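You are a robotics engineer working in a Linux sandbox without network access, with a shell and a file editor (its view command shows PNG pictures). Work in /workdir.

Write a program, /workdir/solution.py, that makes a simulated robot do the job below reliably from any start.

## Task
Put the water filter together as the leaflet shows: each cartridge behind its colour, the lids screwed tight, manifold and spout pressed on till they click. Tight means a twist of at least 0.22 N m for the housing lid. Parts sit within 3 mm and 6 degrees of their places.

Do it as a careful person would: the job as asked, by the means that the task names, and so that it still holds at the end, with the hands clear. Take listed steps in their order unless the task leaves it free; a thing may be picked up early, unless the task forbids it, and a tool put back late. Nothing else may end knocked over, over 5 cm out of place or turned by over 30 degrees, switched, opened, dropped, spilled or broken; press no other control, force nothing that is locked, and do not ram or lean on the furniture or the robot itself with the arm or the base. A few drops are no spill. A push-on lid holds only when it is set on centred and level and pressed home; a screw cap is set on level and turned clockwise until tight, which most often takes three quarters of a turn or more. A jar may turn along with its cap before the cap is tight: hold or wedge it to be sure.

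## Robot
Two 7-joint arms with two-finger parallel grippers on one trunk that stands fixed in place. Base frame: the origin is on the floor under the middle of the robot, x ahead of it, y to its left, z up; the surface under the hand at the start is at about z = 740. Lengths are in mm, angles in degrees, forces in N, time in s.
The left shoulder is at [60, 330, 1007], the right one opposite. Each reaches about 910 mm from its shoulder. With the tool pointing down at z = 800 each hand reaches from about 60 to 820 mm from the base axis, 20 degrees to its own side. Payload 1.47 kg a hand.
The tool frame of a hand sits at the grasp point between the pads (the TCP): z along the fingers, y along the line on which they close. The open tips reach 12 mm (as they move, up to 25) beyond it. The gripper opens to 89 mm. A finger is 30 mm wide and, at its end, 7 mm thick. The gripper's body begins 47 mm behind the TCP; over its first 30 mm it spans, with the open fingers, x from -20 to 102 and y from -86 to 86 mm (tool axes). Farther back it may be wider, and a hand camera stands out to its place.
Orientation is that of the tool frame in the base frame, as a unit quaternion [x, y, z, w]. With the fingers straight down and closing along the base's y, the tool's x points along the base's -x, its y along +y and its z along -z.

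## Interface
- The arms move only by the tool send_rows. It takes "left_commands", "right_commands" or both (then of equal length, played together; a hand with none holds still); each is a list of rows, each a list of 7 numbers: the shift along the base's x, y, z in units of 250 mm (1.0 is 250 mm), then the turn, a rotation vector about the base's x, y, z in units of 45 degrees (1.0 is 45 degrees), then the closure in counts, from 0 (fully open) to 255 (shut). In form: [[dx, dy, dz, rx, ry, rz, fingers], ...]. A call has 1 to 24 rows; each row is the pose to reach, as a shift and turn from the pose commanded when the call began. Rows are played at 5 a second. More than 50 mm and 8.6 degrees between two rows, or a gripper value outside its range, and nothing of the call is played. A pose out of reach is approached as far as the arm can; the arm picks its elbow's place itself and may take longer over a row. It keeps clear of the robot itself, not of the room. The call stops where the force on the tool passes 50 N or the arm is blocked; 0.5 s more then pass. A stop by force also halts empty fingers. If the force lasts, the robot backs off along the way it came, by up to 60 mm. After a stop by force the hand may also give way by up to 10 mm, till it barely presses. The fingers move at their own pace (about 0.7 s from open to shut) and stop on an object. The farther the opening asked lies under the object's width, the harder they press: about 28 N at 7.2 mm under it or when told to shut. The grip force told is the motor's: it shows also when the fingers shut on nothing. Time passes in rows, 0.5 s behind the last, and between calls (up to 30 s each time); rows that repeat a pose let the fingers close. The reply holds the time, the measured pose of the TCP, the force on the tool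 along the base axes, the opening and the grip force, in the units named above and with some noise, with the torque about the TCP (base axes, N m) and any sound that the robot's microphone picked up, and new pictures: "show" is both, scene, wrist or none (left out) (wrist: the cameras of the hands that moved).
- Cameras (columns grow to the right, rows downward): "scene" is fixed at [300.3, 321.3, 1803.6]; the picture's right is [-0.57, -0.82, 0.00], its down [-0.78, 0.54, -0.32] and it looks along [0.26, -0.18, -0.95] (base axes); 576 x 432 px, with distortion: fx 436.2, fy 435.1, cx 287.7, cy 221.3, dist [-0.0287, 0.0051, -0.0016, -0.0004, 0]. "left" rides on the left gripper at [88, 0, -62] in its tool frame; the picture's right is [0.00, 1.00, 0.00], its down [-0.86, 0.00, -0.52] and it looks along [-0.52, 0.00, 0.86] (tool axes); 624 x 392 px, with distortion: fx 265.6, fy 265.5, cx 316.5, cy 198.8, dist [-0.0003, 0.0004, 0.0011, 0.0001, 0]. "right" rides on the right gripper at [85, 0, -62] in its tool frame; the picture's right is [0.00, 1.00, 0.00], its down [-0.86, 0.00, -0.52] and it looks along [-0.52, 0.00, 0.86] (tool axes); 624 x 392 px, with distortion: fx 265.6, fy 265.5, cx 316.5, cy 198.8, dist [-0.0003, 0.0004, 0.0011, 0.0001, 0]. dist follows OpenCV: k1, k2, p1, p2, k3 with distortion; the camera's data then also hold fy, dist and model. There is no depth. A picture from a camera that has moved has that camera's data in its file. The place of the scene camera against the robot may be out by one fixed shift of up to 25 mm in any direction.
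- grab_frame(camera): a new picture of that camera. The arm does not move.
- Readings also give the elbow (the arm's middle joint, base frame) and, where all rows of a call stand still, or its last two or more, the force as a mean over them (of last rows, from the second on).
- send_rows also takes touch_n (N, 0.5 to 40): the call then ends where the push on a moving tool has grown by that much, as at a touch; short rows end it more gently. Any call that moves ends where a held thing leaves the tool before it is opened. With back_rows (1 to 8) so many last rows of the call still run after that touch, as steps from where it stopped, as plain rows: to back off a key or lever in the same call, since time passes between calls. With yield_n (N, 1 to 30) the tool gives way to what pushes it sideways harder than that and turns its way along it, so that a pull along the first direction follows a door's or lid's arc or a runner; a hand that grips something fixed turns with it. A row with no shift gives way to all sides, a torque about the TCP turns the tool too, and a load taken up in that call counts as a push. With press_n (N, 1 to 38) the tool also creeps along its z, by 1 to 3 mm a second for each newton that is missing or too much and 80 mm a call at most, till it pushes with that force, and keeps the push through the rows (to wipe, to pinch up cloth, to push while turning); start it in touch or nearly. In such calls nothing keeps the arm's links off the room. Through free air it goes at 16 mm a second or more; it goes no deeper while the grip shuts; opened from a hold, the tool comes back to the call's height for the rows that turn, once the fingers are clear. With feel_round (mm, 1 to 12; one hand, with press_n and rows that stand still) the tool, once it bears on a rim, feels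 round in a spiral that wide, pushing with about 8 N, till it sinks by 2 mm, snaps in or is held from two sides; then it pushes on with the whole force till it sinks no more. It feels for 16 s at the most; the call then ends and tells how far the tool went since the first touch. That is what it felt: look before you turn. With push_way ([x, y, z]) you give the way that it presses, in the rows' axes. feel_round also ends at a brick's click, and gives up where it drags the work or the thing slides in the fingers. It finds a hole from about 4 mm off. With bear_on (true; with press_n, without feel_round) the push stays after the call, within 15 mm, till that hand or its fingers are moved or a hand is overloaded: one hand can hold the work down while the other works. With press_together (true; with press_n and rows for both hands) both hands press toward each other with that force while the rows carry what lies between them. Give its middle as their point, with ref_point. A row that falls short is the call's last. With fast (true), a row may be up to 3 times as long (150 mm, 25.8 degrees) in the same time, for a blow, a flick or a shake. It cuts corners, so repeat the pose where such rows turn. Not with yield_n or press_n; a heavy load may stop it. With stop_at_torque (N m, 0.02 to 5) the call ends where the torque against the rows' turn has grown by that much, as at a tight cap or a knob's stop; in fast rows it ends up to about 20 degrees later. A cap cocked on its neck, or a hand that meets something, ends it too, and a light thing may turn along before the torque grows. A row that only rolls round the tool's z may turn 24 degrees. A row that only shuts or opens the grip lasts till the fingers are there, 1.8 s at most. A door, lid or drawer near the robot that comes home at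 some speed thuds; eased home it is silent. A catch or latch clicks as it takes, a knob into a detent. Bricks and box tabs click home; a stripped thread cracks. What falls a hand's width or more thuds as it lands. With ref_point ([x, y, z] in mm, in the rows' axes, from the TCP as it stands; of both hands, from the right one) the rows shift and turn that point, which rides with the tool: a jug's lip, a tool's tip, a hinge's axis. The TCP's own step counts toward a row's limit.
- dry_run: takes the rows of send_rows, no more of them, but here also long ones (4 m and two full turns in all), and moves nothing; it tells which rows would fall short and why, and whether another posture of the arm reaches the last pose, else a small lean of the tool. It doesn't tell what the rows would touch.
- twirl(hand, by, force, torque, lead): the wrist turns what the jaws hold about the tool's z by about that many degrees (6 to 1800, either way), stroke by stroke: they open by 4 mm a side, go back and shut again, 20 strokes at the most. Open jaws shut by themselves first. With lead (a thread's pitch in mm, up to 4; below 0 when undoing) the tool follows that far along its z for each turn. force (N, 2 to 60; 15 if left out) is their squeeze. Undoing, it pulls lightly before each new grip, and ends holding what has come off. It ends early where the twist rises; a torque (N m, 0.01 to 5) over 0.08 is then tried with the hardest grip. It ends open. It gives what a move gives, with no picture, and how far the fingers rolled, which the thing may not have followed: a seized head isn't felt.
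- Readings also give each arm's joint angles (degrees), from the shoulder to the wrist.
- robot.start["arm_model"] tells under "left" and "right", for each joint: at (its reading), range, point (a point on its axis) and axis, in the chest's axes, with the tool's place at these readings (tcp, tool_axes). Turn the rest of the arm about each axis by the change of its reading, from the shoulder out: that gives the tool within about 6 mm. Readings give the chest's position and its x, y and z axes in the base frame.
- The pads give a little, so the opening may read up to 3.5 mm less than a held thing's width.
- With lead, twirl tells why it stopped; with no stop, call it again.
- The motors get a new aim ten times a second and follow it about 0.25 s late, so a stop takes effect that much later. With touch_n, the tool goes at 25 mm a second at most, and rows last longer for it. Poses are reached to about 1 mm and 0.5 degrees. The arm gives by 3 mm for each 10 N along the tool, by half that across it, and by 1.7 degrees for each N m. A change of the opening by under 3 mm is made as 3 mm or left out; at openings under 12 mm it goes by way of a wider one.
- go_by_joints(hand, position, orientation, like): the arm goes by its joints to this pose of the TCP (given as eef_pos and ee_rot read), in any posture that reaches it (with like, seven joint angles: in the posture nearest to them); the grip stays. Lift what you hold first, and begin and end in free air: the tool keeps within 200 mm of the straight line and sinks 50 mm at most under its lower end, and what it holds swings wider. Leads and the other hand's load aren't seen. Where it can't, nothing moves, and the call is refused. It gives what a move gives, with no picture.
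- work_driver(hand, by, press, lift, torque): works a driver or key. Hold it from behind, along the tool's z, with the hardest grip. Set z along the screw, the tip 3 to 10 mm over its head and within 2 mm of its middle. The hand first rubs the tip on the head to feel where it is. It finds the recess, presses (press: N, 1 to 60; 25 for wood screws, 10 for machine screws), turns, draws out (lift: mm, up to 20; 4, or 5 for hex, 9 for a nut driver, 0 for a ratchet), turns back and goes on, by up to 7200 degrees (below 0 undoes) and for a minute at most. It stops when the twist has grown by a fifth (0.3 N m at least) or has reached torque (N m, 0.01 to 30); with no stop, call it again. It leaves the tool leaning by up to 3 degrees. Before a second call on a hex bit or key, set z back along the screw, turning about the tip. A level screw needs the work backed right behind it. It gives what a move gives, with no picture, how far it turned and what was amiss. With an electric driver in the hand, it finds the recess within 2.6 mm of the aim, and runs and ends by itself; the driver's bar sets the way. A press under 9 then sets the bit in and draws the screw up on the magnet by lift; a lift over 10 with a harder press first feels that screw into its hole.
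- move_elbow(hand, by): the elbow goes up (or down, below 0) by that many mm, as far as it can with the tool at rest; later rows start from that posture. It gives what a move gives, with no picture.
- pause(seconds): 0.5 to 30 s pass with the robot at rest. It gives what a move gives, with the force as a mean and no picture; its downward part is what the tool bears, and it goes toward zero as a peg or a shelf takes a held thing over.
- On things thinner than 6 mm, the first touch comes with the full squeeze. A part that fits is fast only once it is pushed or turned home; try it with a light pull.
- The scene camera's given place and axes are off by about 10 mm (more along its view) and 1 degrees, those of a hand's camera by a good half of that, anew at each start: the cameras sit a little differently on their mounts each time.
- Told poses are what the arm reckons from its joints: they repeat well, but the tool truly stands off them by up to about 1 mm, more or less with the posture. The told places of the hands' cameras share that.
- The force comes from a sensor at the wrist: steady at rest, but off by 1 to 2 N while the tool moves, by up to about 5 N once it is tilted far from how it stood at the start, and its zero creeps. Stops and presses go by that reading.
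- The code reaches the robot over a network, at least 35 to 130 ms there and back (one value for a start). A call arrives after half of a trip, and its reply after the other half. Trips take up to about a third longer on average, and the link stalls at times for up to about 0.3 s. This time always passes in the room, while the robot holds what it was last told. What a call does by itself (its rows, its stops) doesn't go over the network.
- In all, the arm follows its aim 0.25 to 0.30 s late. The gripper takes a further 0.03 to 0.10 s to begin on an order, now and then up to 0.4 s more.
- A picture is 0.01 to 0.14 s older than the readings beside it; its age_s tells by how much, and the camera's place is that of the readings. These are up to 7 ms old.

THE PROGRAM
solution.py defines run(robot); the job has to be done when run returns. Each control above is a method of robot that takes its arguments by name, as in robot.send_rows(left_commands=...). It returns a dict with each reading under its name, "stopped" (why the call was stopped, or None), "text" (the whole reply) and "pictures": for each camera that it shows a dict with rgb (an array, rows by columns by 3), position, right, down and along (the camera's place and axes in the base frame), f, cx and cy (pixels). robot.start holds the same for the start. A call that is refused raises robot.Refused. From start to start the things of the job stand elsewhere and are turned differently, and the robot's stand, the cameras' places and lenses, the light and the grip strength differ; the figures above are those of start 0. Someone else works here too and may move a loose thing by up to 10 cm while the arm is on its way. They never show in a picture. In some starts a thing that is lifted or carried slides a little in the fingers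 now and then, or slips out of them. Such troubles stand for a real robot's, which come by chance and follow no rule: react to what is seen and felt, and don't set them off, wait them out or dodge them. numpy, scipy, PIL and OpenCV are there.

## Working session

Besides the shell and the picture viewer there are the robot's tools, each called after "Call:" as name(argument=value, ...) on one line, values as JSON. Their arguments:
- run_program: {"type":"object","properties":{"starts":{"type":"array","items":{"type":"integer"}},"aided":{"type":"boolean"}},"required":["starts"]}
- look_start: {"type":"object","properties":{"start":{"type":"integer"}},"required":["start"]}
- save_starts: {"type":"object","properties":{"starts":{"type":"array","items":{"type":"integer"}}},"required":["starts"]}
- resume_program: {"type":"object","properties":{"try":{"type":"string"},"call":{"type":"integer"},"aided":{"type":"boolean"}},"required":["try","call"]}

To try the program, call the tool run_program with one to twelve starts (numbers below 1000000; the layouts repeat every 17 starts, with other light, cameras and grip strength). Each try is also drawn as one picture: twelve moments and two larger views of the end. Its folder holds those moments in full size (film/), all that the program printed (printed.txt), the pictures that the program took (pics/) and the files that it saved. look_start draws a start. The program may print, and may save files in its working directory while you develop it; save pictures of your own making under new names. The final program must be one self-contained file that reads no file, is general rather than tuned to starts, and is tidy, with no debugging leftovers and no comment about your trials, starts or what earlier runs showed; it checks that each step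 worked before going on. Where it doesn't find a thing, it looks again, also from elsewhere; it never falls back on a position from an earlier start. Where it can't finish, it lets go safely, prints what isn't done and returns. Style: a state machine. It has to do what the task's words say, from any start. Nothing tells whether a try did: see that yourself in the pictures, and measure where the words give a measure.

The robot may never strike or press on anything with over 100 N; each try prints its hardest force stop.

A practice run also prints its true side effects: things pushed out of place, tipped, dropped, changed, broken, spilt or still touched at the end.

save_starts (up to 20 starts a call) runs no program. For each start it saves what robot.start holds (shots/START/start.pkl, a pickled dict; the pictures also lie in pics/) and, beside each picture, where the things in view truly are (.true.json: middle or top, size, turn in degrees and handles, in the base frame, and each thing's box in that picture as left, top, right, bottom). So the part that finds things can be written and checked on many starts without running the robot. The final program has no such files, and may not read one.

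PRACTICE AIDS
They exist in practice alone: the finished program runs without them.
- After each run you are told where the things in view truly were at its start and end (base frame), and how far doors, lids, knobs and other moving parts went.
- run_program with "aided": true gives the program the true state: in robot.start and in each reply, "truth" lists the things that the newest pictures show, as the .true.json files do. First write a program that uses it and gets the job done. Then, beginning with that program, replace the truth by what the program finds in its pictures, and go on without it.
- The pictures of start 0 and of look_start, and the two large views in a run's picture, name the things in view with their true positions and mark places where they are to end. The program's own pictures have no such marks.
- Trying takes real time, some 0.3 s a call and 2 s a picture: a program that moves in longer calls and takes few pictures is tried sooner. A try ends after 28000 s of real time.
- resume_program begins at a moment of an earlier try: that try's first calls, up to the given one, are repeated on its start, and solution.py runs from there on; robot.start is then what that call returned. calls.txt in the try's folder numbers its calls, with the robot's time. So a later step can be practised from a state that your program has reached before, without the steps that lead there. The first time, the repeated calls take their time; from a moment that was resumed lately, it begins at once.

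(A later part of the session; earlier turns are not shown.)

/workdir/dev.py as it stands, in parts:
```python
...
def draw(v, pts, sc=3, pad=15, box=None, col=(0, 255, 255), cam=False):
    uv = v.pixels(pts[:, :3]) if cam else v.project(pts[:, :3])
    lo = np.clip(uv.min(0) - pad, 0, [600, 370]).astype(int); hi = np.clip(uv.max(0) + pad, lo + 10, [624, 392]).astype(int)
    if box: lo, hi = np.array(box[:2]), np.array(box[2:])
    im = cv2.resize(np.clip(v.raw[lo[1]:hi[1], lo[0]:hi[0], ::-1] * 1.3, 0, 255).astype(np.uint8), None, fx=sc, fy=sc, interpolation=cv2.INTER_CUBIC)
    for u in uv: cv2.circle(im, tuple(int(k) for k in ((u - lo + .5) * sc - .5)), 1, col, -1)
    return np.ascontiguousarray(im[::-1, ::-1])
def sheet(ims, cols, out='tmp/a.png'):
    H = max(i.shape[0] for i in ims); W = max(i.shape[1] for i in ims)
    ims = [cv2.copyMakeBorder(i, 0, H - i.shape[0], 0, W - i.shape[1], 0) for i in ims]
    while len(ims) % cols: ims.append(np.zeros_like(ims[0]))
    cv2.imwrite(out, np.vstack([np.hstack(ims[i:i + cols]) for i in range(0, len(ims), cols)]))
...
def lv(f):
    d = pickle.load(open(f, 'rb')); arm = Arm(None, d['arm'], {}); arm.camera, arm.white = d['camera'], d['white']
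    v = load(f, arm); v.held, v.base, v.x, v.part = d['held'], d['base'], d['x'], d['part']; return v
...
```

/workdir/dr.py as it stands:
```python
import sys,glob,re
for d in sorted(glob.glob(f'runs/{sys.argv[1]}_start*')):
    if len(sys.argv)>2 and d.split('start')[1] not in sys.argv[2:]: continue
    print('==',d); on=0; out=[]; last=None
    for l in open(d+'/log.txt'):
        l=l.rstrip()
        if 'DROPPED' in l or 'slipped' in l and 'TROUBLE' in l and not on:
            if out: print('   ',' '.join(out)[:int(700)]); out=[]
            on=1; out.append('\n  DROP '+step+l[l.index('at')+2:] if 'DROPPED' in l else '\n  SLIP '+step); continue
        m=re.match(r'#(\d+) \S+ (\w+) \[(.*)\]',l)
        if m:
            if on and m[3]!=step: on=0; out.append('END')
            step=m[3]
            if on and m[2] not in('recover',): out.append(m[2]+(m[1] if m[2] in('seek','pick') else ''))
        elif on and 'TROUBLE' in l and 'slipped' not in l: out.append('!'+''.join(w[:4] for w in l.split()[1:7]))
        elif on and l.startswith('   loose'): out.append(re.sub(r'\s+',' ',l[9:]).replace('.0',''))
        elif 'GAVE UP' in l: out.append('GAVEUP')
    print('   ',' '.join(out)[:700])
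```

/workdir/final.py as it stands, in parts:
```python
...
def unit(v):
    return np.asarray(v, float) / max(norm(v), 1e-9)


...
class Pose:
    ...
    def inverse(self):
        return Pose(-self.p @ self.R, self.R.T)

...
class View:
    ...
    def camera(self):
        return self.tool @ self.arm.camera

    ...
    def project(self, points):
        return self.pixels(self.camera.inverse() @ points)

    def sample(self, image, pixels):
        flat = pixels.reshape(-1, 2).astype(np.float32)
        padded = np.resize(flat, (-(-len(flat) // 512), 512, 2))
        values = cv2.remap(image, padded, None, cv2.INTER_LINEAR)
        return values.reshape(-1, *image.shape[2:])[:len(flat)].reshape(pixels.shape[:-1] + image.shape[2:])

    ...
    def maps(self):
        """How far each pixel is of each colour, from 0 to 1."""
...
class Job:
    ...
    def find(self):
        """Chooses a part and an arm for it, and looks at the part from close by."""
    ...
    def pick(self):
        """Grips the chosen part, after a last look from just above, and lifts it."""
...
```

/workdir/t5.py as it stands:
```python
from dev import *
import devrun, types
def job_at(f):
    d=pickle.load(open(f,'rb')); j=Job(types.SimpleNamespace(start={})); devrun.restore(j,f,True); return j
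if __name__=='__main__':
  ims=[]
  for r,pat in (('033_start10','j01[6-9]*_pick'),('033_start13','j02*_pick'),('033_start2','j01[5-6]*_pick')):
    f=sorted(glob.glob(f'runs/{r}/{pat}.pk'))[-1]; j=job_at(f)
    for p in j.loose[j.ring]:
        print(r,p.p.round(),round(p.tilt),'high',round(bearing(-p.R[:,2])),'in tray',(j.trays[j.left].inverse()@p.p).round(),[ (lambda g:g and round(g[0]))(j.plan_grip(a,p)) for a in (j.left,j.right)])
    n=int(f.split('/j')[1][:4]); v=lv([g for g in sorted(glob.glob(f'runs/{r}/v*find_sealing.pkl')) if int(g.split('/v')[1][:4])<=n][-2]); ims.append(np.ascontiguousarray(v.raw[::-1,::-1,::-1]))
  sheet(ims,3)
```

Call:
run_program(starts=[0,2,4,5,8,9,13,15,16,3], aided=true)

```text
start 0: the program ran to its end; ended at 722 s after 251 calls; force stops 0; side effects: none; picture: runs/039_start0/film.png
truly, at the start (base frame, mm): water filter base middle [575.0, 155.0, 817.0], turned -92.0 degrees; sediment cartridge middle [714.0, 459.0, 796.0], turned 179.0 degrees; sealing ring middle [535.0, 516.0, 753.0], turned -47.0 degrees; carbon cartridge middle [695.0, 377.0, 796.0], turned -90.0 degrees; sealing ring middle [491.0, 352.0, 754.0], turned 102.0 degrees; mineral cartridge middle [698.0, 625.0, 790.0], turned -11.0 degrees; sealing ring middle [600.0, 359.0, 753.0], turned -48.0 degrees; housing lid middle [560.0, -77.0, 772.0], turned -90.0 degrees; housing lid middle [560.0, -160.0, 772.0], turned -90.0 degrees; housing lid middle [560.0, -243.0, 772.0], turned -90.0 degrees; pipe manifold middle [650.0, -160.0, 767.0], turned -90.0 degrees; swivel spout middle [725.0, -156.0, 795.0], turned -180.0 degrees; filter lid tray middle [635.0, -160.0, 758.0], turned -90.0 degrees; water filter leaflet middle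 [892.0, 156.0, 873.0], turned -90.0 degrees
truly, at the end (base frame, mm): water filter base middle [572.0, 155.0, 817.0], turned -95.0 degrees; sediment cartridge middle [714.0, 459.0, 796.0], turned 179.0 degrees; sealing ring middle [535.0, 516.0, 753.0], turned -47.0 degrees; carbon cartridge middle [695.0, 377.0, 796.0], turned -90.0 degrees; sealing ring middle [491.0, 352.0, 754.0], turned 102.0 degrees; mineral cartridge middle [698.0, 625.0, 790.0], turned -11.0 degrees; sealing ring middle [600.0, 359.0, 753.0], turned -48.0 degrees; housing lid middle [590.0, 259.0, 866.0], turned 67.0 degrees; housing lid middle [583.0, 175.0, 866.0], turned 56.0 degrees; housing lid middle [576.0, 90.0, 866.0], turned 115.0 degrees; pipe manifold middle [580.0, 145.0, 902.0], turned -94.0 degrees; swivel spout middle [538.0, 32.0, 959.0], turned -94.0 degrees; cartridge tray middle [635.0, 460.0, 748.0], turned -90.0 degrees

start 2: the program ran to its end; ended at 822 s after 372 calls; force stops 0; side effects: none; picture: runs/039_start2/film.png
truly, at the start (base frame, mm): water filter base middle [499.0, 55.0, 817.0], turned -91.0 degrees; sediment cartridge middle [595.0, 360.0, 796.0], turned -90.0 degrees; sealing ring middle [660.0, 496.0, 753.0], turned -169.0 degrees; carbon cartridge middle [605.0, 295.0, 796.0], turned 25.0 degrees; sealing ring middle [393.0, 414.0, 755.0], turned -104.0 degrees; mineral cartridge middle [595.0, 443.0, 796.0], turned -90.0 degrees; sealing ring middle [630.0, 213.0, 753.0], turned 170.0 degrees; housing lid middle [460.0, -177.0, 772.0], turned -90.0 degrees; housing lid middle [460.0, -260.0, 772.0], turned -90.0 degrees; housing lid middle [474.0, -354.0, 772.0], turned 149.0 degrees; pipe manifold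 middle [550.0, -260.0, 767.0], turned -90.0 degrees; swivel spout middle [625.0, -256.0, 795.0], turned -180.0 degrees; filter lid tray middle [535.0, -260.0, 758.0], turned -90.0 degrees; cartridge tray middle [535.0, 360.0, 748.0], turned -90.0 degrees; water filter leaflet middle [798.0, 73.0, 873.0], turned -87.0 degrees
truly, at the end (base frame, mm): water filter base middle [499.0, 55.0, 817.0], turned -91.0 degrees; sediment cartridge middle [511.0, 161.0, 820.0], turned -56.0 degrees; sealing ring middle [660.0, 496.0, 753.0], turned -169.0 degrees; carbon cartridge middle [509.0, 75.0, 820.0], turned -171.0 degrees; sealing ring middle [393.0, 414.0, 755.0], turned -104.0 degrees; mineral cartridge middle [498.0, 1.0, 870.0], turned 172.0 degrees; sealing ring middle [625.0, 215.0, 754.0], turned 178.0 degrees; housing lid middle [460.0, -177.0, 772.0], turned -90.0 degrees; housing lid middle [460.0, -260.0, 772.0], turned -90.0 degrees; housing lid middle [474.0, -354.0, 772.0], turned 149.0 degrees; pipe manifold middle [550.0, -260.0, 767.0], turned -90.0 degrees; swivel spout middle [625.0, -256.0, 795.0], turned -180.0 degrees; cartridge tray middle [535.0, 360.0, 748.0], turned -90.0 degrees

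start 4: the program ran to its end; ended at 1160 s after 398 calls; force stops 0; side effects: none; picture: runs/039_start4/film.png
truly, at the start (base frame, mm): water filter base middle [574.0, 50.0, 817.0], turned -97.0 degrees; sediment cartridge middle [629.0, 342.0, 796.0], turned -115.0 degrees; sealing ring middle [544.0, 525.0, 742.0], turned -15.0 degrees; carbon cartridge middle [642.0, 247.0, 796.0], turned 162.0 degrees; sealing ring middle [429.0, 348.0, 757.0], turned -29.0 degrees; mineral cartridge middle [630.0, 438.0, 796.0], turned -91.0 degrees; sealing ring middle [734.0, 340.0, 742.0], turned 173.0 degrees; housing lid middle [506.0, -179.0, 772.0], turned -91.0 degrees; housing lid middle [504.0, -262.0, 772.0], turned -91.0 degrees; housing lid middle [503.0, -345.0, 772.0], turned -91.0 degrees; pipe manifold middle [594.0, -264.0, 767.0], turned -91.0 degrees; swivel spout middle [669.0, -262.0, 795.0], turned 179.0 degrees; cartridge tray middle [568.0, 357.0, 748.0], turned -91.0 degrees; filter lid tray middle [579.0, -263.0, 758.0], turned -91.0 degrees
truly, at the end (base frame, mm): water filter base middle [572.0, 50.0, 817.0], turned -98.0 degrees; sediment cartridge middle [629.0, 342.0, 796.0], turned -115.0 degrees; sealing ring middle [544.0, 525.0, 742.0], turned -15.0 degrees; carbon cartridge middle [642.0, 247.0, 796.0], turned 162.0 degrees; sealing ring middle [429.0, 348.0, 757.0], turned -29.0 degrees; mineral cartridge middle [630.0, 438.0, 796.0], turned -91.0 degrees; sealing ring middle [734.0, 340.0, 742.0], turned 173.0 degrees; housing lid middle [584.0, 68.0, 866.0], turned -24.0 degrees; housing lid middle [596.0, 152.0, 866.0], turned -19.0 degrees; housing lid middle [552.0, -288.0, 774.0], turned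 153.0 degrees; pipe manifold middle [594.0, -264.0, 767.0], turned -91.0 degrees; swivel spout middle [669.0, -261.0, 795.0], turned 179.0 degrees; cartridge tray middle [568.0, 357.0, 748.0], turned -91.0 degrees

start 5: the program ran to its end; ended at 1331 s after 482 calls; force stops 0; side effects: none; picture: runs/039_start5/film.png
truly, at the start (base frame, mm): water filter base middle [557.0, 190.0, 817.0], turned -88.0 degrees; sediment cartridge middle [649.0, 499.0, 796.0], turned -135.0 degrees; sealing ring middle [574.0, 603.0, 753.0], turned 101.0 degrees; carbon cartridge middle [645.0, 427.0, 796.0], turned -90.0 degrees; sealing ring middle [433.0, 354.0, 751.0], turned 50.0 degrees; mineral cartridge middle [645.0, 593.0, 796.0], turned -90.0 degrees; sealing ring middle [519.0, 692.0, 742.0], turned -172.0 degrees; housing lid middle [511.0, -8.0, 772.0], turned -20.0 degrees; housing lid middle [510.0, -110.0, 772.0], turned -90.0 degrees; housing lid middle [495.0, -212.0, 772.0], turned 2.0 degrees; pipe manifold middle [600.0, -110.0, 767.0], turned -90.0 degrees; swivel spout middle [675.0, -106.0, 795.0], turned -180.0 degrees; filter lid tray middle [585.0, -110.0, 758.0], turned -90.0 degrees; cartridge tray middle [585.0, 510.0, 748.0], turned -90.0 degrees
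truly, at the end (base frame, mm): water filter base middle [557.0, 191.0, 817.0], turned -89.0 degrees; sediment cartridge middle [649.0, 499.0, 796.0], turned -135.0 degrees; sealing ring middle [574.0, 603.0, 753.0], turned 101.0 degrees; carbon cartridge middle [645.0, 427.0, 796.0], turned -90.0 degrees; sealing ring middle [433.0, 354.0, 751.0], turned 50.0 degrees; mineral cartridge middle [645.0, 593.0, 796.0], turned -90.0 degrees; sealing ring middle [519.0, 692.0, 742.0], turned -172.0 degrees; housing lid middle [565.0, 296.0, 866.0], turned 65.0 degrees; housing lid middle [571.0, 76.0, 874.0], turned -28.0 degrees; housing lid middle [566.0, 211.0, 866.0], turned -155.0 degrees; pipe manifold middle [600.0, -110.0, 767.0], turned -90.0 degrees; swivel spout middle [675.0, -106.0, 795.0], turned -180.0 degrees; cartridge tray middle [585.0, 510.0, 748.0], turned -90.0 degrees

start 8: the program ran to its end; ended at 966 s after 331 calls; force stops 0; side effects: wf lid0 on the floor; picture: runs/039_start8/film.png
truly, at the start (base frame, mm): water filter base middle [631.0, 99.0, 817.0], turned -94.0 degrees; sediment cartridge middle [730.0, 445.0, 796.0], turned 35.0 degrees; sealing ring middle [845.0, 398.0, 751.0], turned 77.0 degrees; carbon cartridge middle [745.0, 327.0, 796.0], turned -90.0 degrees; sealing ring middle [829.0, 500.0, 754.0], turned -73.0 degrees; mineral cartridge middle [700.0, 640.0, 790.0], turned -36.0 degrees; sealing ring middle [717.0, 516.0, 754.0], turned 79.0 degrees; housing lid middle [588.0, -132.0, 772.0], turned -86.0 degrees; housing lid middle [594.0, -215.0, 772.0], turned -86.0 degrees; housing lid middle [599.0, -297.0, 772.0], turned -86.0 degrees; pipe manifold middle [683.0, -209.0, 767.0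], turned -86.0 degrees; swivel spout middle [758.0, -200.0, 795.0], turned -176.0 degrees; filter lid tray middle [668.0, -210.0, 758.0], turned -86.0 degrees
truly, at the end (base frame, mm): water filter base middle [630.0, 100.0, 817.0], turned -96.0 degrees; sediment cartridge middle [730.0, 445.0, 796.0], turned 35.0 degrees; sealing ring middle [845.0, 398.0, 751.0], turned 77.0 degrees; carbon cartridge middle [745.0, 327.0, 796.0], turned -90.0 degrees; sealing ring middle [829.0, 500.0, 754.0], turned -73.0 degrees; mineral cartridge middle [700.0, 640.0, 790.0], turned -36.0 degrees; sealing ring middle [717.0, 516.0, 754.0], turned 79.0 degrees; housing lid middle [503.0, 245.0, 24.0], turned -88.0 degrees; housing lid middle [649.0, 203.0, 866.0], turned -11.0 degrees; housing lid middle [641.0, 119.0, 866.0], turned 81.0 degrees; pipe manifold middle [683.0, -209.0, 767.0], turned -86.0 degrees; swivel spout middle [758.0, -200.0, 795.0], turned -176.0 degrees

start 9: the program ran to its end; ended at 968 s after 426 calls; force stops 0; side effects: none; picture: runs/039_start9/film.png
truly, at the start (base frame, mm): water filter base middle [435.0, 160.0, 817.0], turned -90.0 degrees; sediment cartridge middle [523.0, 465.0, 796.0], turned 18.0 degrees; sealing ring middle [457.0, 566.0, 758.0], turned 89.0 degrees; carbon cartridge middle [543.0, 377.0, 796.0], turned -89.0 degrees; sealing ring middle [363.0, 465.0, 755.0], turned 149.0 degrees; mineral cartridge middle [535.0, 549.0, 796.0], turned -72.0 degrees; sealing ring middle [361.0, 364.0, 756.0], turned 141.0 degrees; housing lid middle [404.0, -72.0, 772.0], turned -94.0 degrees; housing lid middle [398.0, -155.0, 772.0], turned -94.0 degrees; housing lid middle [392.0, -238.0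, 772.0], turned -94.0 degrees; pipe manifold middle [488.0, -161.0, 767.0], turned -94.0 degrees; swivel spout middle [563.0, -162.0, 795.0], turned 176.0 degrees; cartridge tray middle [482.0, 459.0, 748.0], turned -89.0 degrees; filter lid tray middle [473.0, -160.0, 758.0], turned -94.0 degrees; water filter leaflet middle [748.0, 163.0, 873.0], turned -94.0 degrees
truly, at the end (base frame, mm): water filter base middle [435.0, 160.0, 817.0], turned -90.0 degrees; sediment cartridge middle [444.0, 266.0, 820.0], turned -103.0 degrees; sealing ring middle [457.0, 566.0, 758.0], turned 89.0 degrees; carbon cartridge middle [645.0, 270.0, 758.0], turned 176.0 degrees; mineral cartridge middle [443.0, 96.0, 820.0], turned -104.0 degrees; sealing ring middle [361.0, 364.0, 756.0], turned 141.0 degrees; housing lid middle [404.0, -72.0, 772.0], turned -94.0 degrees; housing lid middle [398.0, -155.0, 772.0], turned -94.0 degrees; housing lid middle [392.0, -238.0, 772.0], turned -94.0 degrees; pipe manifold middle [488.0, -161.0, 767.0], turned -94.0 degrees; swivel spout middle [563.0, -162.0, 795.0], turned 176.0 degrees; cartridge tray middle [482.0, 459.0, 748.0], turned -89.0 degrees

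start 13: the program ran to its end; ended at 866 s after 370 calls; force stops 0; side effects: none; picture: runs/039_start13/film.png
truly, at the start (base frame, mm): water filter base middle [591.0, 56.0, 817.0], turned -87.0 degrees; sediment cartridge middle [679.0, 361.0, 796.0], turned -93.0 degrees; sealing ring middle [606.0, 533.0, 742.0], turned -12.0 degrees; carbon cartridge middle [695.0, 277.0, 796.0], turned -90.0 degrees; sealing ring middle [804.0, 370.0, 742.0], turned 51.0 degrees; mineral cartridge middle [691.0, 471.0, 796.0], turned -98.0 degrees; sealing ring middle [712.0, 52.0, 742.0], turned 103.0 degrees; housing lid middle [533.0, -184.0, 772.0], turned -84.0 degrees; housing lid middle [542.0, -266.0, 772.0], turned -84.0 degrees; housing lid middle [550.0, -349.0, 772.0], turned -84.0 degrees; pipe manifold middle [631.0, -257.0, 767.0], turned -84.0 degrees; swivel spout middle [705.0, -246.0, 795.0], turned -174.0 degrees; filter lid tray middle [616.0, -259.0, 758.0], turned -84.0 degrees
truly, at the end (base frame, mm): water filter base middle [591.0, 56.0, 817.0], turned -87.0 degrees; sediment cartridge middle [596.0, 161.0, 820.0], turned -122.0 degrees; sealing ring middle [606.0, 533.0, 742.0], turned -12.0 degrees; carbon cartridge middle [600.0, 77.0, 820.0], turned 99.0 degrees; sealing ring middle [804.0, 370.0, 742.0], turned 51.0 degrees; mineral cartridge middle [821.0, 121.0, 758.0], turned -4.0 degrees; sealing ring middle [712.0, 50.0, 742.0], turned 103.0 degrees; housing lid middle [533.0, -184.0, 772.0], turned -84.0 degrees; housing lid middle [542.0, -266.0, 772.0], turned -84.0 degrees; housing lid middle [550.0, -349.0, 772.0], turned -84.0 degrees; pipe manifold middle [631.0, -257.0, 767.0], turned -84.0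 degrees; swivel spout middle [705.0, -246.0, 795.0], turned -174.0 degrees

start 15: the program ran to its end; ended at 1212 s after 555 calls; force stops 0; side effects: none; picture: runs/039_start15/film.png
truly, at the start (base frame, mm): water filter base middle [561.0, 197.0, 817.0], turned -93.0 degrees; sediment cartridge middle [627.0, 541.0, 796.0], turned -81.0 degrees; sealing ring middle [513.0, 658.0, 753.0], turned 134.0 degrees; carbon cartridge middle [629.0, 443.0, 796.0], turned 92.0 degrees; sealing ring middle [499.0, 500.0, 755.0], turned 13.0 degrees; mineral cartridge middle [645.0, 593.0, 796.0], turned -90.0 degrees; sealing ring middle [432.0, 353.0, 742.0], turned 158.0 degrees; housing lid middle [536.0, -13.0, 772.0], turned 121.0 degrees; housing lid middle [510.0, -110.0, 772.0], turned -90.0 degrees; housing lid middle [534.0, -198.0, 772.0], turned 127.0 degrees; pipe manifold middle [600.0, -110.0, 767.0], turned -90.0 degrees; swivel spout middle [675.0, -106.0, 795.0], turned -180.0 degrees; cartridge tray middle [585.0, 510.0, 748.0], turned -90.0 degrees; filter lid tray middle [585.0, -110.0, 758.0], turned -90.0 degrees
truly, at the end (base frame, mm): water filter base middle [561.0, 196.0, 817.0], turned -93.0 degrees; sediment cartridge middle [576.0, 300.0, 820.0], turned 114.0 degrees; sealing ring middle [513.0, 658.0, 753.0], turned 134.0 degrees; carbon cartridge middle [749.0, 350.0, 758.0], turned 0.0 degrees; sealing ring middle [499.0, 500.0, 755.0], turned 13.0 degrees; mineral cartridge middle [567.0, 130.0, 820.0], turned 19.0 degrees; sealing ring middle [432.0, 353.0, 742.0], turned 158.0 degrees; housing lid middle [536.0, -13.0, 772.0], turned 121.0 degrees; housing lid middle [510.0, -110.0, 772.0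], turned -90.0 degrees; housing lid middle [534.0, -198.0, 772.0], turned 127.0 degrees; pipe manifold middle [600.0, -110.0, 767.0], turned -90.0 degrees; swivel spout middle [675.0, -106.0, 795.0], turned -180.0 degrees; cartridge tray middle [585.0, 510.0, 748.0], turned -90.0 degrees

start 16: the program ran to its end; ended at 632 s after 235 calls; force stops 0; side effects: none; picture: runs/039_start16/film.png
truly, at the start (base frame, mm): water filter base middle [497.0, 112.0, 817.0], turned -90.0 degrees; sediment cartridge middle [595.0, 410.0, 796.0], turned -90.0 degrees; sealing ring middle [490.0, 570.0, 751.0], turned -61.0 degrees; carbon cartridge middle [614.0, 305.0, 796.0], turned 123.0 degrees; sealing ring middle [444.0, 413.0, 754.0], turned -129.0 degrees; mineral cartridge middle [614.0, 461.0, 796.0], turned -96.0 degrees; sealing ring middle [623.0, 180.0, 742.0], turned 117.0 degrees; housing lid middle [455.0, -105.0, 772.0], turned -92.0 degrees; housing lid middle [453.0, -188.0, 772.0], turned -92.0 degrees; housing lid middle [451.0, -271.0, 772.0], turned -92.0 degrees; pipe manifold middle [543.0, -191.0, 767.0], turned -92.0 degrees; swivel spout middle [618.0, -189.0, 795.0], turned 179.0 degrees; filter lid tray middle [528.0, -190.0, 758.0], turned -92.0 degrees; cartridge tray middle [535.0, 410.0, 748.0], turned -90.0 degrees
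truly, at the end (base frame, mm): water filter base middle [497.0, 112.0, 817.0], turned -91.0 degrees; sediment cartridge middle [595.0, 410.0, 796.0], turned -90.0 degrees; sealing ring middle [490.0, 570.0, 751.0], turned -61.0 degrees; carbon cartridge middle [614.0, 305.0, 796.0], turned 123.0 degrees; sealing ring middle [444.0, 413.0, 754.0], turned -129.0 degrees; mineral cartridge middle [614.0, 461.0, 796.0], turned -96.0 degrees; sealing ring middle [623.0, 180.0, 742.0], turned 117.0 degrees; housing lid middle [506.0, 47.0, 866.0], turned 88.0 degrees; housing lid middle [506.0, 132.0, 866.0], turned 127.0 degrees; housing lid middle [507.0, 217.0, 866.0], turned 113.0 degrees; pipe manifold middle [506.0, 102.0, 902.0], turned -91.0 degrees; swivel spout middle [472.0, -12.0, 959.0], turned -91.0 degrees; cartridge tray middle [535.0, 410.0, 748.0], turned -90.0 degrees

start 3: the program ran to its end; ended at 1390 s after 411 calls; force stops 0; side effects: none; picture: runs/039_start3/film.png
truly, at the start (base frame, mm): water filter base middle [572.0, 159.0, 817.0], turned -94.0 degrees; sediment cartridge middle [632.0, 481.0, 796.0], turned -70.0 degrees; sealing ring middle [636.0, 635.0, 742.0], turned 162.0 degrees; carbon cartridge middle [628.0, 365.0, 796.0], turned 31.0 degrees; sealing ring middle [763.0, 517.0, 742.0], turned -46.0 degrees; mineral cartridge middle [645.0, 543.0, 796.0], turned -90.0 degrees; sealing ring middle [501.0, 584.0, 758.0], turned -178.0 degrees; housing lid middle [489.0, -89.0, 772.0], turned 84.0 degrees; housing lid middle [507.0, -166.0, 772.0], turned -89.0 degrees; housing lid middle [508.0, -249.0, 772.0], turned -89.0 degrees; pipe manifold middle [597.0, -164.0, 767.0], turned -89.0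 degrees; swivel spout middle [672.0, -159.0, 795.0], turned -179.0 degrees; cartridge tray middle [585.0, 460.0, 748.0], turned -90.0 degrees; filter lid tray middle [582.0, -165.0, 758.0], turned -89.0 degrees
truly, at the end (base frame, mm): water filter base middle [567.0, 161.0, 817.0], turned -101.0 degrees; sediment cartridge middle [632.0, 481.0, 796.0], turned -70.0 degrees; sealing ring middle [636.0, 635.0, 742.0], turned 162.0 degrees; carbon cartridge middle [628.0, 365.0, 796.0], turned 31.0 degrees; sealing ring middle [763.0, 517.0, 742.0], turned -46.0 degrees; mineral cartridge middle [645.0, 543.0, 796.0], turned -90.0 degrees; sealing ring middle [501.0, 584.0, 758.0], turned -178.0 degrees; housing lid middle [595.0, 263.0, 866.0], turned -137.0 degrees; housing lid middle [579.0, 179.0, 866.0], turned 61.0 degrees; housing lid middle [563.0, 96.0, 866.0], turned 111.0 degrees; pipe manifold middle [574.0, 150.0, 902.0], turned -101.0 degrees; swivel spout middle [528.0, -3.0, 763.0], turned -106.0 degrees; cartridge tray middle [585.0, 460.0, 748.0], turned -90.0 degrees
```

```bash
cd /workdir; cat > dr.sh <<'E'
python dr.py "$@" | sed -E 's/( find[^ ]* pick[0-9]+ ![a-z]+)( find pick[0-9]+ ![a-z]+){3,}/\1 .../; s/( find sweep !itisnowhtobeseen)+/ NOWHERE/g; s/( find !itisnotwheritwas){2,}/ NOTTHERE+/g; s/ on housing / /; s/, .err[^)]*tilt/ t/g' | grep -v '^ *$' | cut -c1-600
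E
chmod +x dr.sh; ./dr.sh 039
```

```text
== runs/039_start0
  DROP spout [634.6 -61.1 901.1] 7 23 seek177 [([630, -92, 754], 83 t 83/83'), ([843, 121, 775], 71 t 71/83')] find pick195 align put_down find pick218 align set_on press check finish
== runs/039_start13
  DROP white cartridge 1 [615.5 210.7 959.6] 5 10 seek58 [([635, 249, 746], 0 t 0/0')] find pick71 align set_on check END
  DROP black cartridge 2 [622.8 125.  974.4] 7 14 seek109 [([690, 89, 758], 90 t 90.1/90')] find pick128 align put_down find pick153 align set_on check END
  DROP orange cartridge 3 [618.8  74.4 982. ] 15 23 seek197 [([818, 71, 759], 91 t 91/90')] find pick214 !therisnowaytogrip ... finish GAVEUP finish
== runs/039_start15
  DROP white cartridge 1 [576.  301.  959.6] 8 11 seek53 [([558, 450, 771], 89 t 88.6/89'), ([646, 594, 746], 0 t 0/89')] find !itisnotwheritwas find pick95 align !itsplacisoutofreac put_down find pick118 align set_on check END
  DROP black cartridge 2 [593.3 302.4 980.5] 6 14 seek157 [([749, 300, 759], 91 t 91.2/90')] find pick176 !therisnowaytogrip ... finish GAVEUP END
  DROP orange cartridge 3 [611.  390.1 958.9] 6 22 seek378 [([622, 431, 762], 74 t 74.1/75')] find pick397 align set_on check !itisnotinitsplac seek434 [] NOWHERE finish GAVEUP finish
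== runs/039_start16
  DROP spout [ 555.7 -108.6  858. ] 6 24 seek186 [([581, -139, 751], 83 t 82.7/85')] find pick204 align set_on press check finish
== runs/039_start2
  DROP white cartridge 1 [511.6 159.1 960. ] 7 10 seek57 [([551, 227, 776], 100 t 100.3/100')] find pick86 align put_down find pick111 align set_on check END
  DROP black cartridge 2 [520.2  98.7 960.8] 10 15 seek152 [([575, 168, 759], 90 t 90.4/90')] find pick181 align put_down find pick206 align set_on check END
  DROP orange cartridge 3 [507.1 -10.9 963.6] 19 22 seek251 [] NOWHERE finish GAVEUP finish
== runs/039_start3
  DROP spout [574.2  -4.7 963.9] 15 24 seek189 [] find sweep find !itisnotwheritwas find sweep find !itisnotwheritwas find sweep NOTTHERE+ NOWHERE find sweep find !itisnotwheritwas find sweep find !itisnotwheritwas NOWHERE find sweep find !itisnotwheritwas finish GAVEUP finish
== runs/039_start4
  DROP lid 1 [529.1 -96.1 932. ] 6 21 seek55 [([506, -263, 746], 0 t 0/0'), ([506, -346, 746], 0 t 0/0'), ([551, -128, 754], 18 t 17.5/19')] find pick70 align set_on screw check regrip screw check END
  DROP lid 2 [552.6 -96.7 942.6] 17 31 seek127 [([551, -127, 755], 15 t 14.6/15'), ([542, -312, 776], 92 t 92.3/90')] find pick146 align set_on lift_off align set_on screw check regrip screw check END GAVEUP
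== runs/039_start5
  DROP lid 1 [525.2  74.  932.3] 7 20 seek55 [([511, -111, 746], 0 t 0/0'), ([513, 26, 759], 30 t 29.6/30'), ([494, -212, 746], 0 t 0/0')] find pick72 !thefingmetsomeonthei find pick93 align set_on screw check END
  DROP lid 2 [537.9  49.4 932.5] 10 20 seek138 [([496, -214, 746], 2 t 1.9/0'), ([536, -104, 791], 145 t 144.5/147')] find pick149 align set_on screw check regrip screw check END
  DROP lid 3 [551.3  81.8 948.5] 20 29 seek325 [] find sweep NOTTHERE+ find sweep NOTTHERE+ find sweep NOTTHERE+ finish GAVEUP finish
== runs/039_start8
  DROP lid 1 [612.5   7.3 931.8] 12 25 seek55 [([593, -216, 746], 0 t 0/0'), ([598, -297, 746], 0 t 0/0')] find pick66 align set_on screw check regrip screw check END
  DROP lid 2 [ 611.6 -154.2  862.9] 6 31 seek123 [([611, -151, 746], 0 t 0/0')] find pick138 align set_on screw check regrip screw check END GAVEUP
== runs/039_start9
  DROP white cartridge 1 [473.9 340.4 959.3] 4 10 seek55 [([492, 383, 746], 0 t 0/0')] find pick66 align set_on check END
  DROP black cartridge 2 [456.6 206.1 959.8] 10 14 seek103 [([642, 220, 758], 90 t 89.9/90')] find pick132 !therisnowaytogrip ... finish GAVEUP END
  DROP orange cartridge 3 [465.4 209.5 980.3] 13 22 seek331 [([500, 255, 758], 90 t 90.3/90')] find pick348 align put_down find pick372 align put_down find pick394 align set_on check finish
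```

```bash
cd /workdir && sed -n '/^#70 /,/^#127 /p' runs/039_start4/log.txt | cut -c1-170; echo; grep -A14 'housing 3' runs/039_start4/log.txt | head -24 | cut -c1-150; echo; sed -n '/^#149 /,/^#325 /p' runs/039_start5/log.txt | cut -c1-150 | head -40; sed -n '/^#397 /,/^#434 /p' runs/039_start15/log.txt | cut -c1-170
```

```text
#70 160s pick [lid on housing 1]
   tool [ 504.  -260.1  777.1] lean [-6.9 -4.   0. ] twist 173 opening 56.1 held [-3.  0. 31.]
#77 175s align [lid on housing 1]
   hold [-3.  0. 31.] d [0. 0. 0.] [0. 0. 0.] before err [-0.1  0.1 -0.7] tilt 0.2/0 after err [-0.1  0.1 -0.7] tilt 0.2/0 1.0
#85 188s set_on [lid on housing 1]
   foot [-0.6  0.3 -0.5]
#88 192s screw [lid on housing 1]
#90 195s check [lid on housing 1]
   q 0.91 off [0.2 0.3 7.7] err [0.1 0.4 0.2] tilt 0.1/0 high 294
#94 200s regrip [lid on housing 1]
#101 210s screw [lid on housing 1]
   #102 twirl stopped: the twist at the wrist rose to the torque asked for 880.0
#104 284s check [lid on housing 1]
   q 0.9 off [0.3 0.3 0.2] err [0.5 0.5 0.7] tilt 0.1/0 high 17
#108 290s find [lid on housing 2]
   right [ 502.5 -344.9  746. ] err [0.5 0.1 0.5] tilt 0.0/0
#113 301s pick [lid on housing 2]
   tool [ 502.7 -344.9  775.2] lean [ 0. -0.  0.] twist 28 opening 56.1 held [ 0.3  0.  29.3]
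#122 314s align [lid on housing 2]
   DROPPED at [552.6 -96.7 942.6] 17 31
   TROUBLE it slipped out of the fingers right [552.5 -96.8 942.5] 0.0
   > lid on housing 2: it slipped out of the fingers
#125 321s recover [lid on housing 2]
#127 325s seek [lid on housing 2]

#195 527s find [lid on housing 3]
   right [ 540.  -311.8  775. ] err [ 0.2 -0.3  0.7] tilt 90.7/90
#205 547s pick [lid on housing 3]
   TROUBLE there is no way to grip it right [ 522.1 -351.3  917.3] 88.4
   > lid on housing 3: there is no way to grip it
#205 547s recover [lid on housing 3]
#207 560s find [lid on housing 3]
   #215 posture right [69.4, 5.2, -73.1, 123.9, 6.1, 54.7, 117.6]
   right [ 540.1 -312.1  775.2] err [ 0.1 -0.5  0.8] tilt 90.9/90
#216 584s pick [lid on housing 3]
   TROUBLE there is no way to grip it right [ 520.2 -350.8  916. ] 88.4
   > lid on housing 3: there is no way to grip it
#216 584s recover [lid on housing 3]
#218 598s find [lid on housing 3]
   right [ 539.9 -311.8  774.9] err [ 0.1 -0.3  0.8] tilt 90.1/90
#229 625s pick [lid on housing 3]
   TROUBLE there is no way to grip it right [ 520.  -351.1  916.7] 88.4
   > lid on housing 3: there is no way to grip it
#229 625s recover [lid on housing 3]
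#231 638s find [lid on housing 3]
   right [ 540.2 -312.1  775.2] err [ 0.2 -0.4  1. ] tilt 90.4/90
#242 666s pick [lid on housing 3]
   TROUBLE there is no way to grip it right [ 519.6 -350.6  917.1] 88.4
   > lid on housing 3: there is no way to grip it

#149 392s pick [lid on housing 2]
   tool [ 494.9 -212.6  775.2] lean [ 0. -0.  0.] twist 36 opening 55.2 held [ 0.   0.  31.7]
#157 403s align [lid on housing 2]
   hold [ 3.2  0.  31.9] d [3.1 0.  0.2] [0. 0. 0.] before err [3.7 1.1 0.1] tilt 0.2/0 after err [ 0.7  0.2 -0.1] tilt 0.2/0 0.9
#165 415s set_on [lid on housing 2]
   foot [ 0.3 -0.1 -0.2]
#168 419s screw [lid on housing 2]
#170 422s check [lid on housing 2]
   q 0.69 off [0.5 0.  7.9] err [ 0.4 -0.2  0.4] tilt 0.3/0 high 215
#174 427s regrip [lid on housing 2]
#179 436s screw [lid on housing 2]
   #180 twirl stopped: the twist at the wrist rose to the torque asked for 890.0
#182 507s check [lid on housing 2]
   q 0.73 off [ 0.7 -0.   0.2] err [0.6 0.1 0.7] tilt 0.2/0 high 269
#186 513s find [lid on housing 3]
   right [ 534.5 -102.4  793.5] err [0.  0.  1.6] tilt 145.9/147
#197 536s pick [lid on housing 3]
   tool [540.  -97.6 789.4] lean [ 16.9 -17.1   0. ] twist 161 opening 55.2 held [-5.3  0.  -7. ]
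#208 564s align [lid on housing 3]
#208 564s put_down [lid on housing 3]
#214 577s find [lid on housing 3]
   #215 posture right [95.5, -18.0, -71.0, 117.7, -35.1, 70.3, -32.2]
   right [543.9 -49.9 792.4] err [-0.1 -0.1  0.9] tilt 144.2/147
#225 603s pick [lid on housing 3]
   TROUBLE there is no way to grip it right [ 498.7 -114.9  918. ] 88.8
   > lid on housing 3: there is no way to grip it
#225 603s recover [lid on housing 3]
#227 617s find [lid on housing 3]
   right [543.7 -50.2 792.7] err [-0.5 -0.4  1.2] tilt 144.3/147
#238 643s pick [lid on housing 3]
   TROUBLE there is no way to grip it right [ 527.1 -133.4  913.7] 88.8
   > lid on housing 3: there is no way to grip it
#238 643s recover [lid on housing 3]
#240 656s find [lid on housing 3]
   right [543.5 -50.2 793.7] err [ 0.6 -0.2  1.9] tilt 145.4/147
#251 682s pick [lid on housing 3]
   TROUBLE there is no way to grip it right [ 526.7 -133.7  913.5] 88.8
   > lid on housing 3: there is no way to grip it
#251 682s recover [lid on housing 3]
#253 696s find [lid on housing 3]
#397 904s pick [orange cartridge on housing 3]
   tool [621.4 429.4 776.3] lean [-54.2  14.1   0. ] twist 65 opening 36.4 held [64.5  0.  70.9]
#408 928s align [orange cartridge on housing 3]
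   #409 posture left [-54.1, -16.0, 74.5, 137.0, -61.6, 9.2, -89.8]
   hold [64.5  0.  70.9] d [0. 0. 0.] [0. 0. 0.] before err [-0.6 -0.1 -0.1] tilt 48.7/131 after err [-0.6 -0.1 -0.1] tilt 48.7/131 0.92
#416 940s set_on [orange cartridge on housing 3]
   foot [ 0.8 -0.1 -0.8]
#420 949s check [orange cartridge on housing 3]
   TROUBLE it is not in its place left [556.   98.5 950.3] 88.9
   > orange cartridge on housing 3: it is not in its place
#432 964s recover [orange cartridge on housing 3]
#434 968s seek [orange cartridge on housing 3]
```

```bash
cd /workdir && cat > t13.py <<'E'
from dev import *
import t5
j=t5.job_at('runs/039_start15/j0397_pick.pk'); p=j.chosen; print(p.p,p.tilt)
vs=[lv(f) for f in sorted(glob.glob('runs/039_start15/v03[89]*_find*'))]; ims=[]
for v in vs:
    print([(z,round(float(unit(p.inverse()@v.camera.p-Z*z)[2]),2),v.sample(v.clear,v.project(p@[Z*z])),v.sample(v.maps['hole'],v.project(p@[Z*z]))) for z in (100,0)])
    ims.append(draw(v,p@np.array([Z*100,Z*0.]),sc=3,pad=40))
for f in sorted(glob.glob('runs/039_start3/v0[12][90]*_seek*'))[-4:]:
    v=lv(f); ims.append(draw(v,np.array([[528,-3,763.]]),sc=3,pad=60))
sheet(ims,4)
E
python t13.py
```

```text
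[597.5 338.  789.2] 104.86961963874978
[(100, -0.86, array([1.], dtype=float32), array([0.], dtype=float32)), (0, -0.73, array([1.], dtype=float32), array([0.], dtype=float32))]
[(100, -0.36, array([1.], dtype=float32), array([0.], dtype=float32)), (0, -0.01, array([1.], dtype=float32), array([0.], dtype=float32))]
[(100, 0.23, array([1.], dtype=float32), array([0.], dtype=float32)), (0, 0.54, array([1.], dtype=float32), array([0.], dtype=float32))]
[(100, -0.24, array([1.], dtype=float32), array([0.], dtype=float32)), (0, 0.13, array([1.], dtype=float32), array([0.], dtype=float32))]
```

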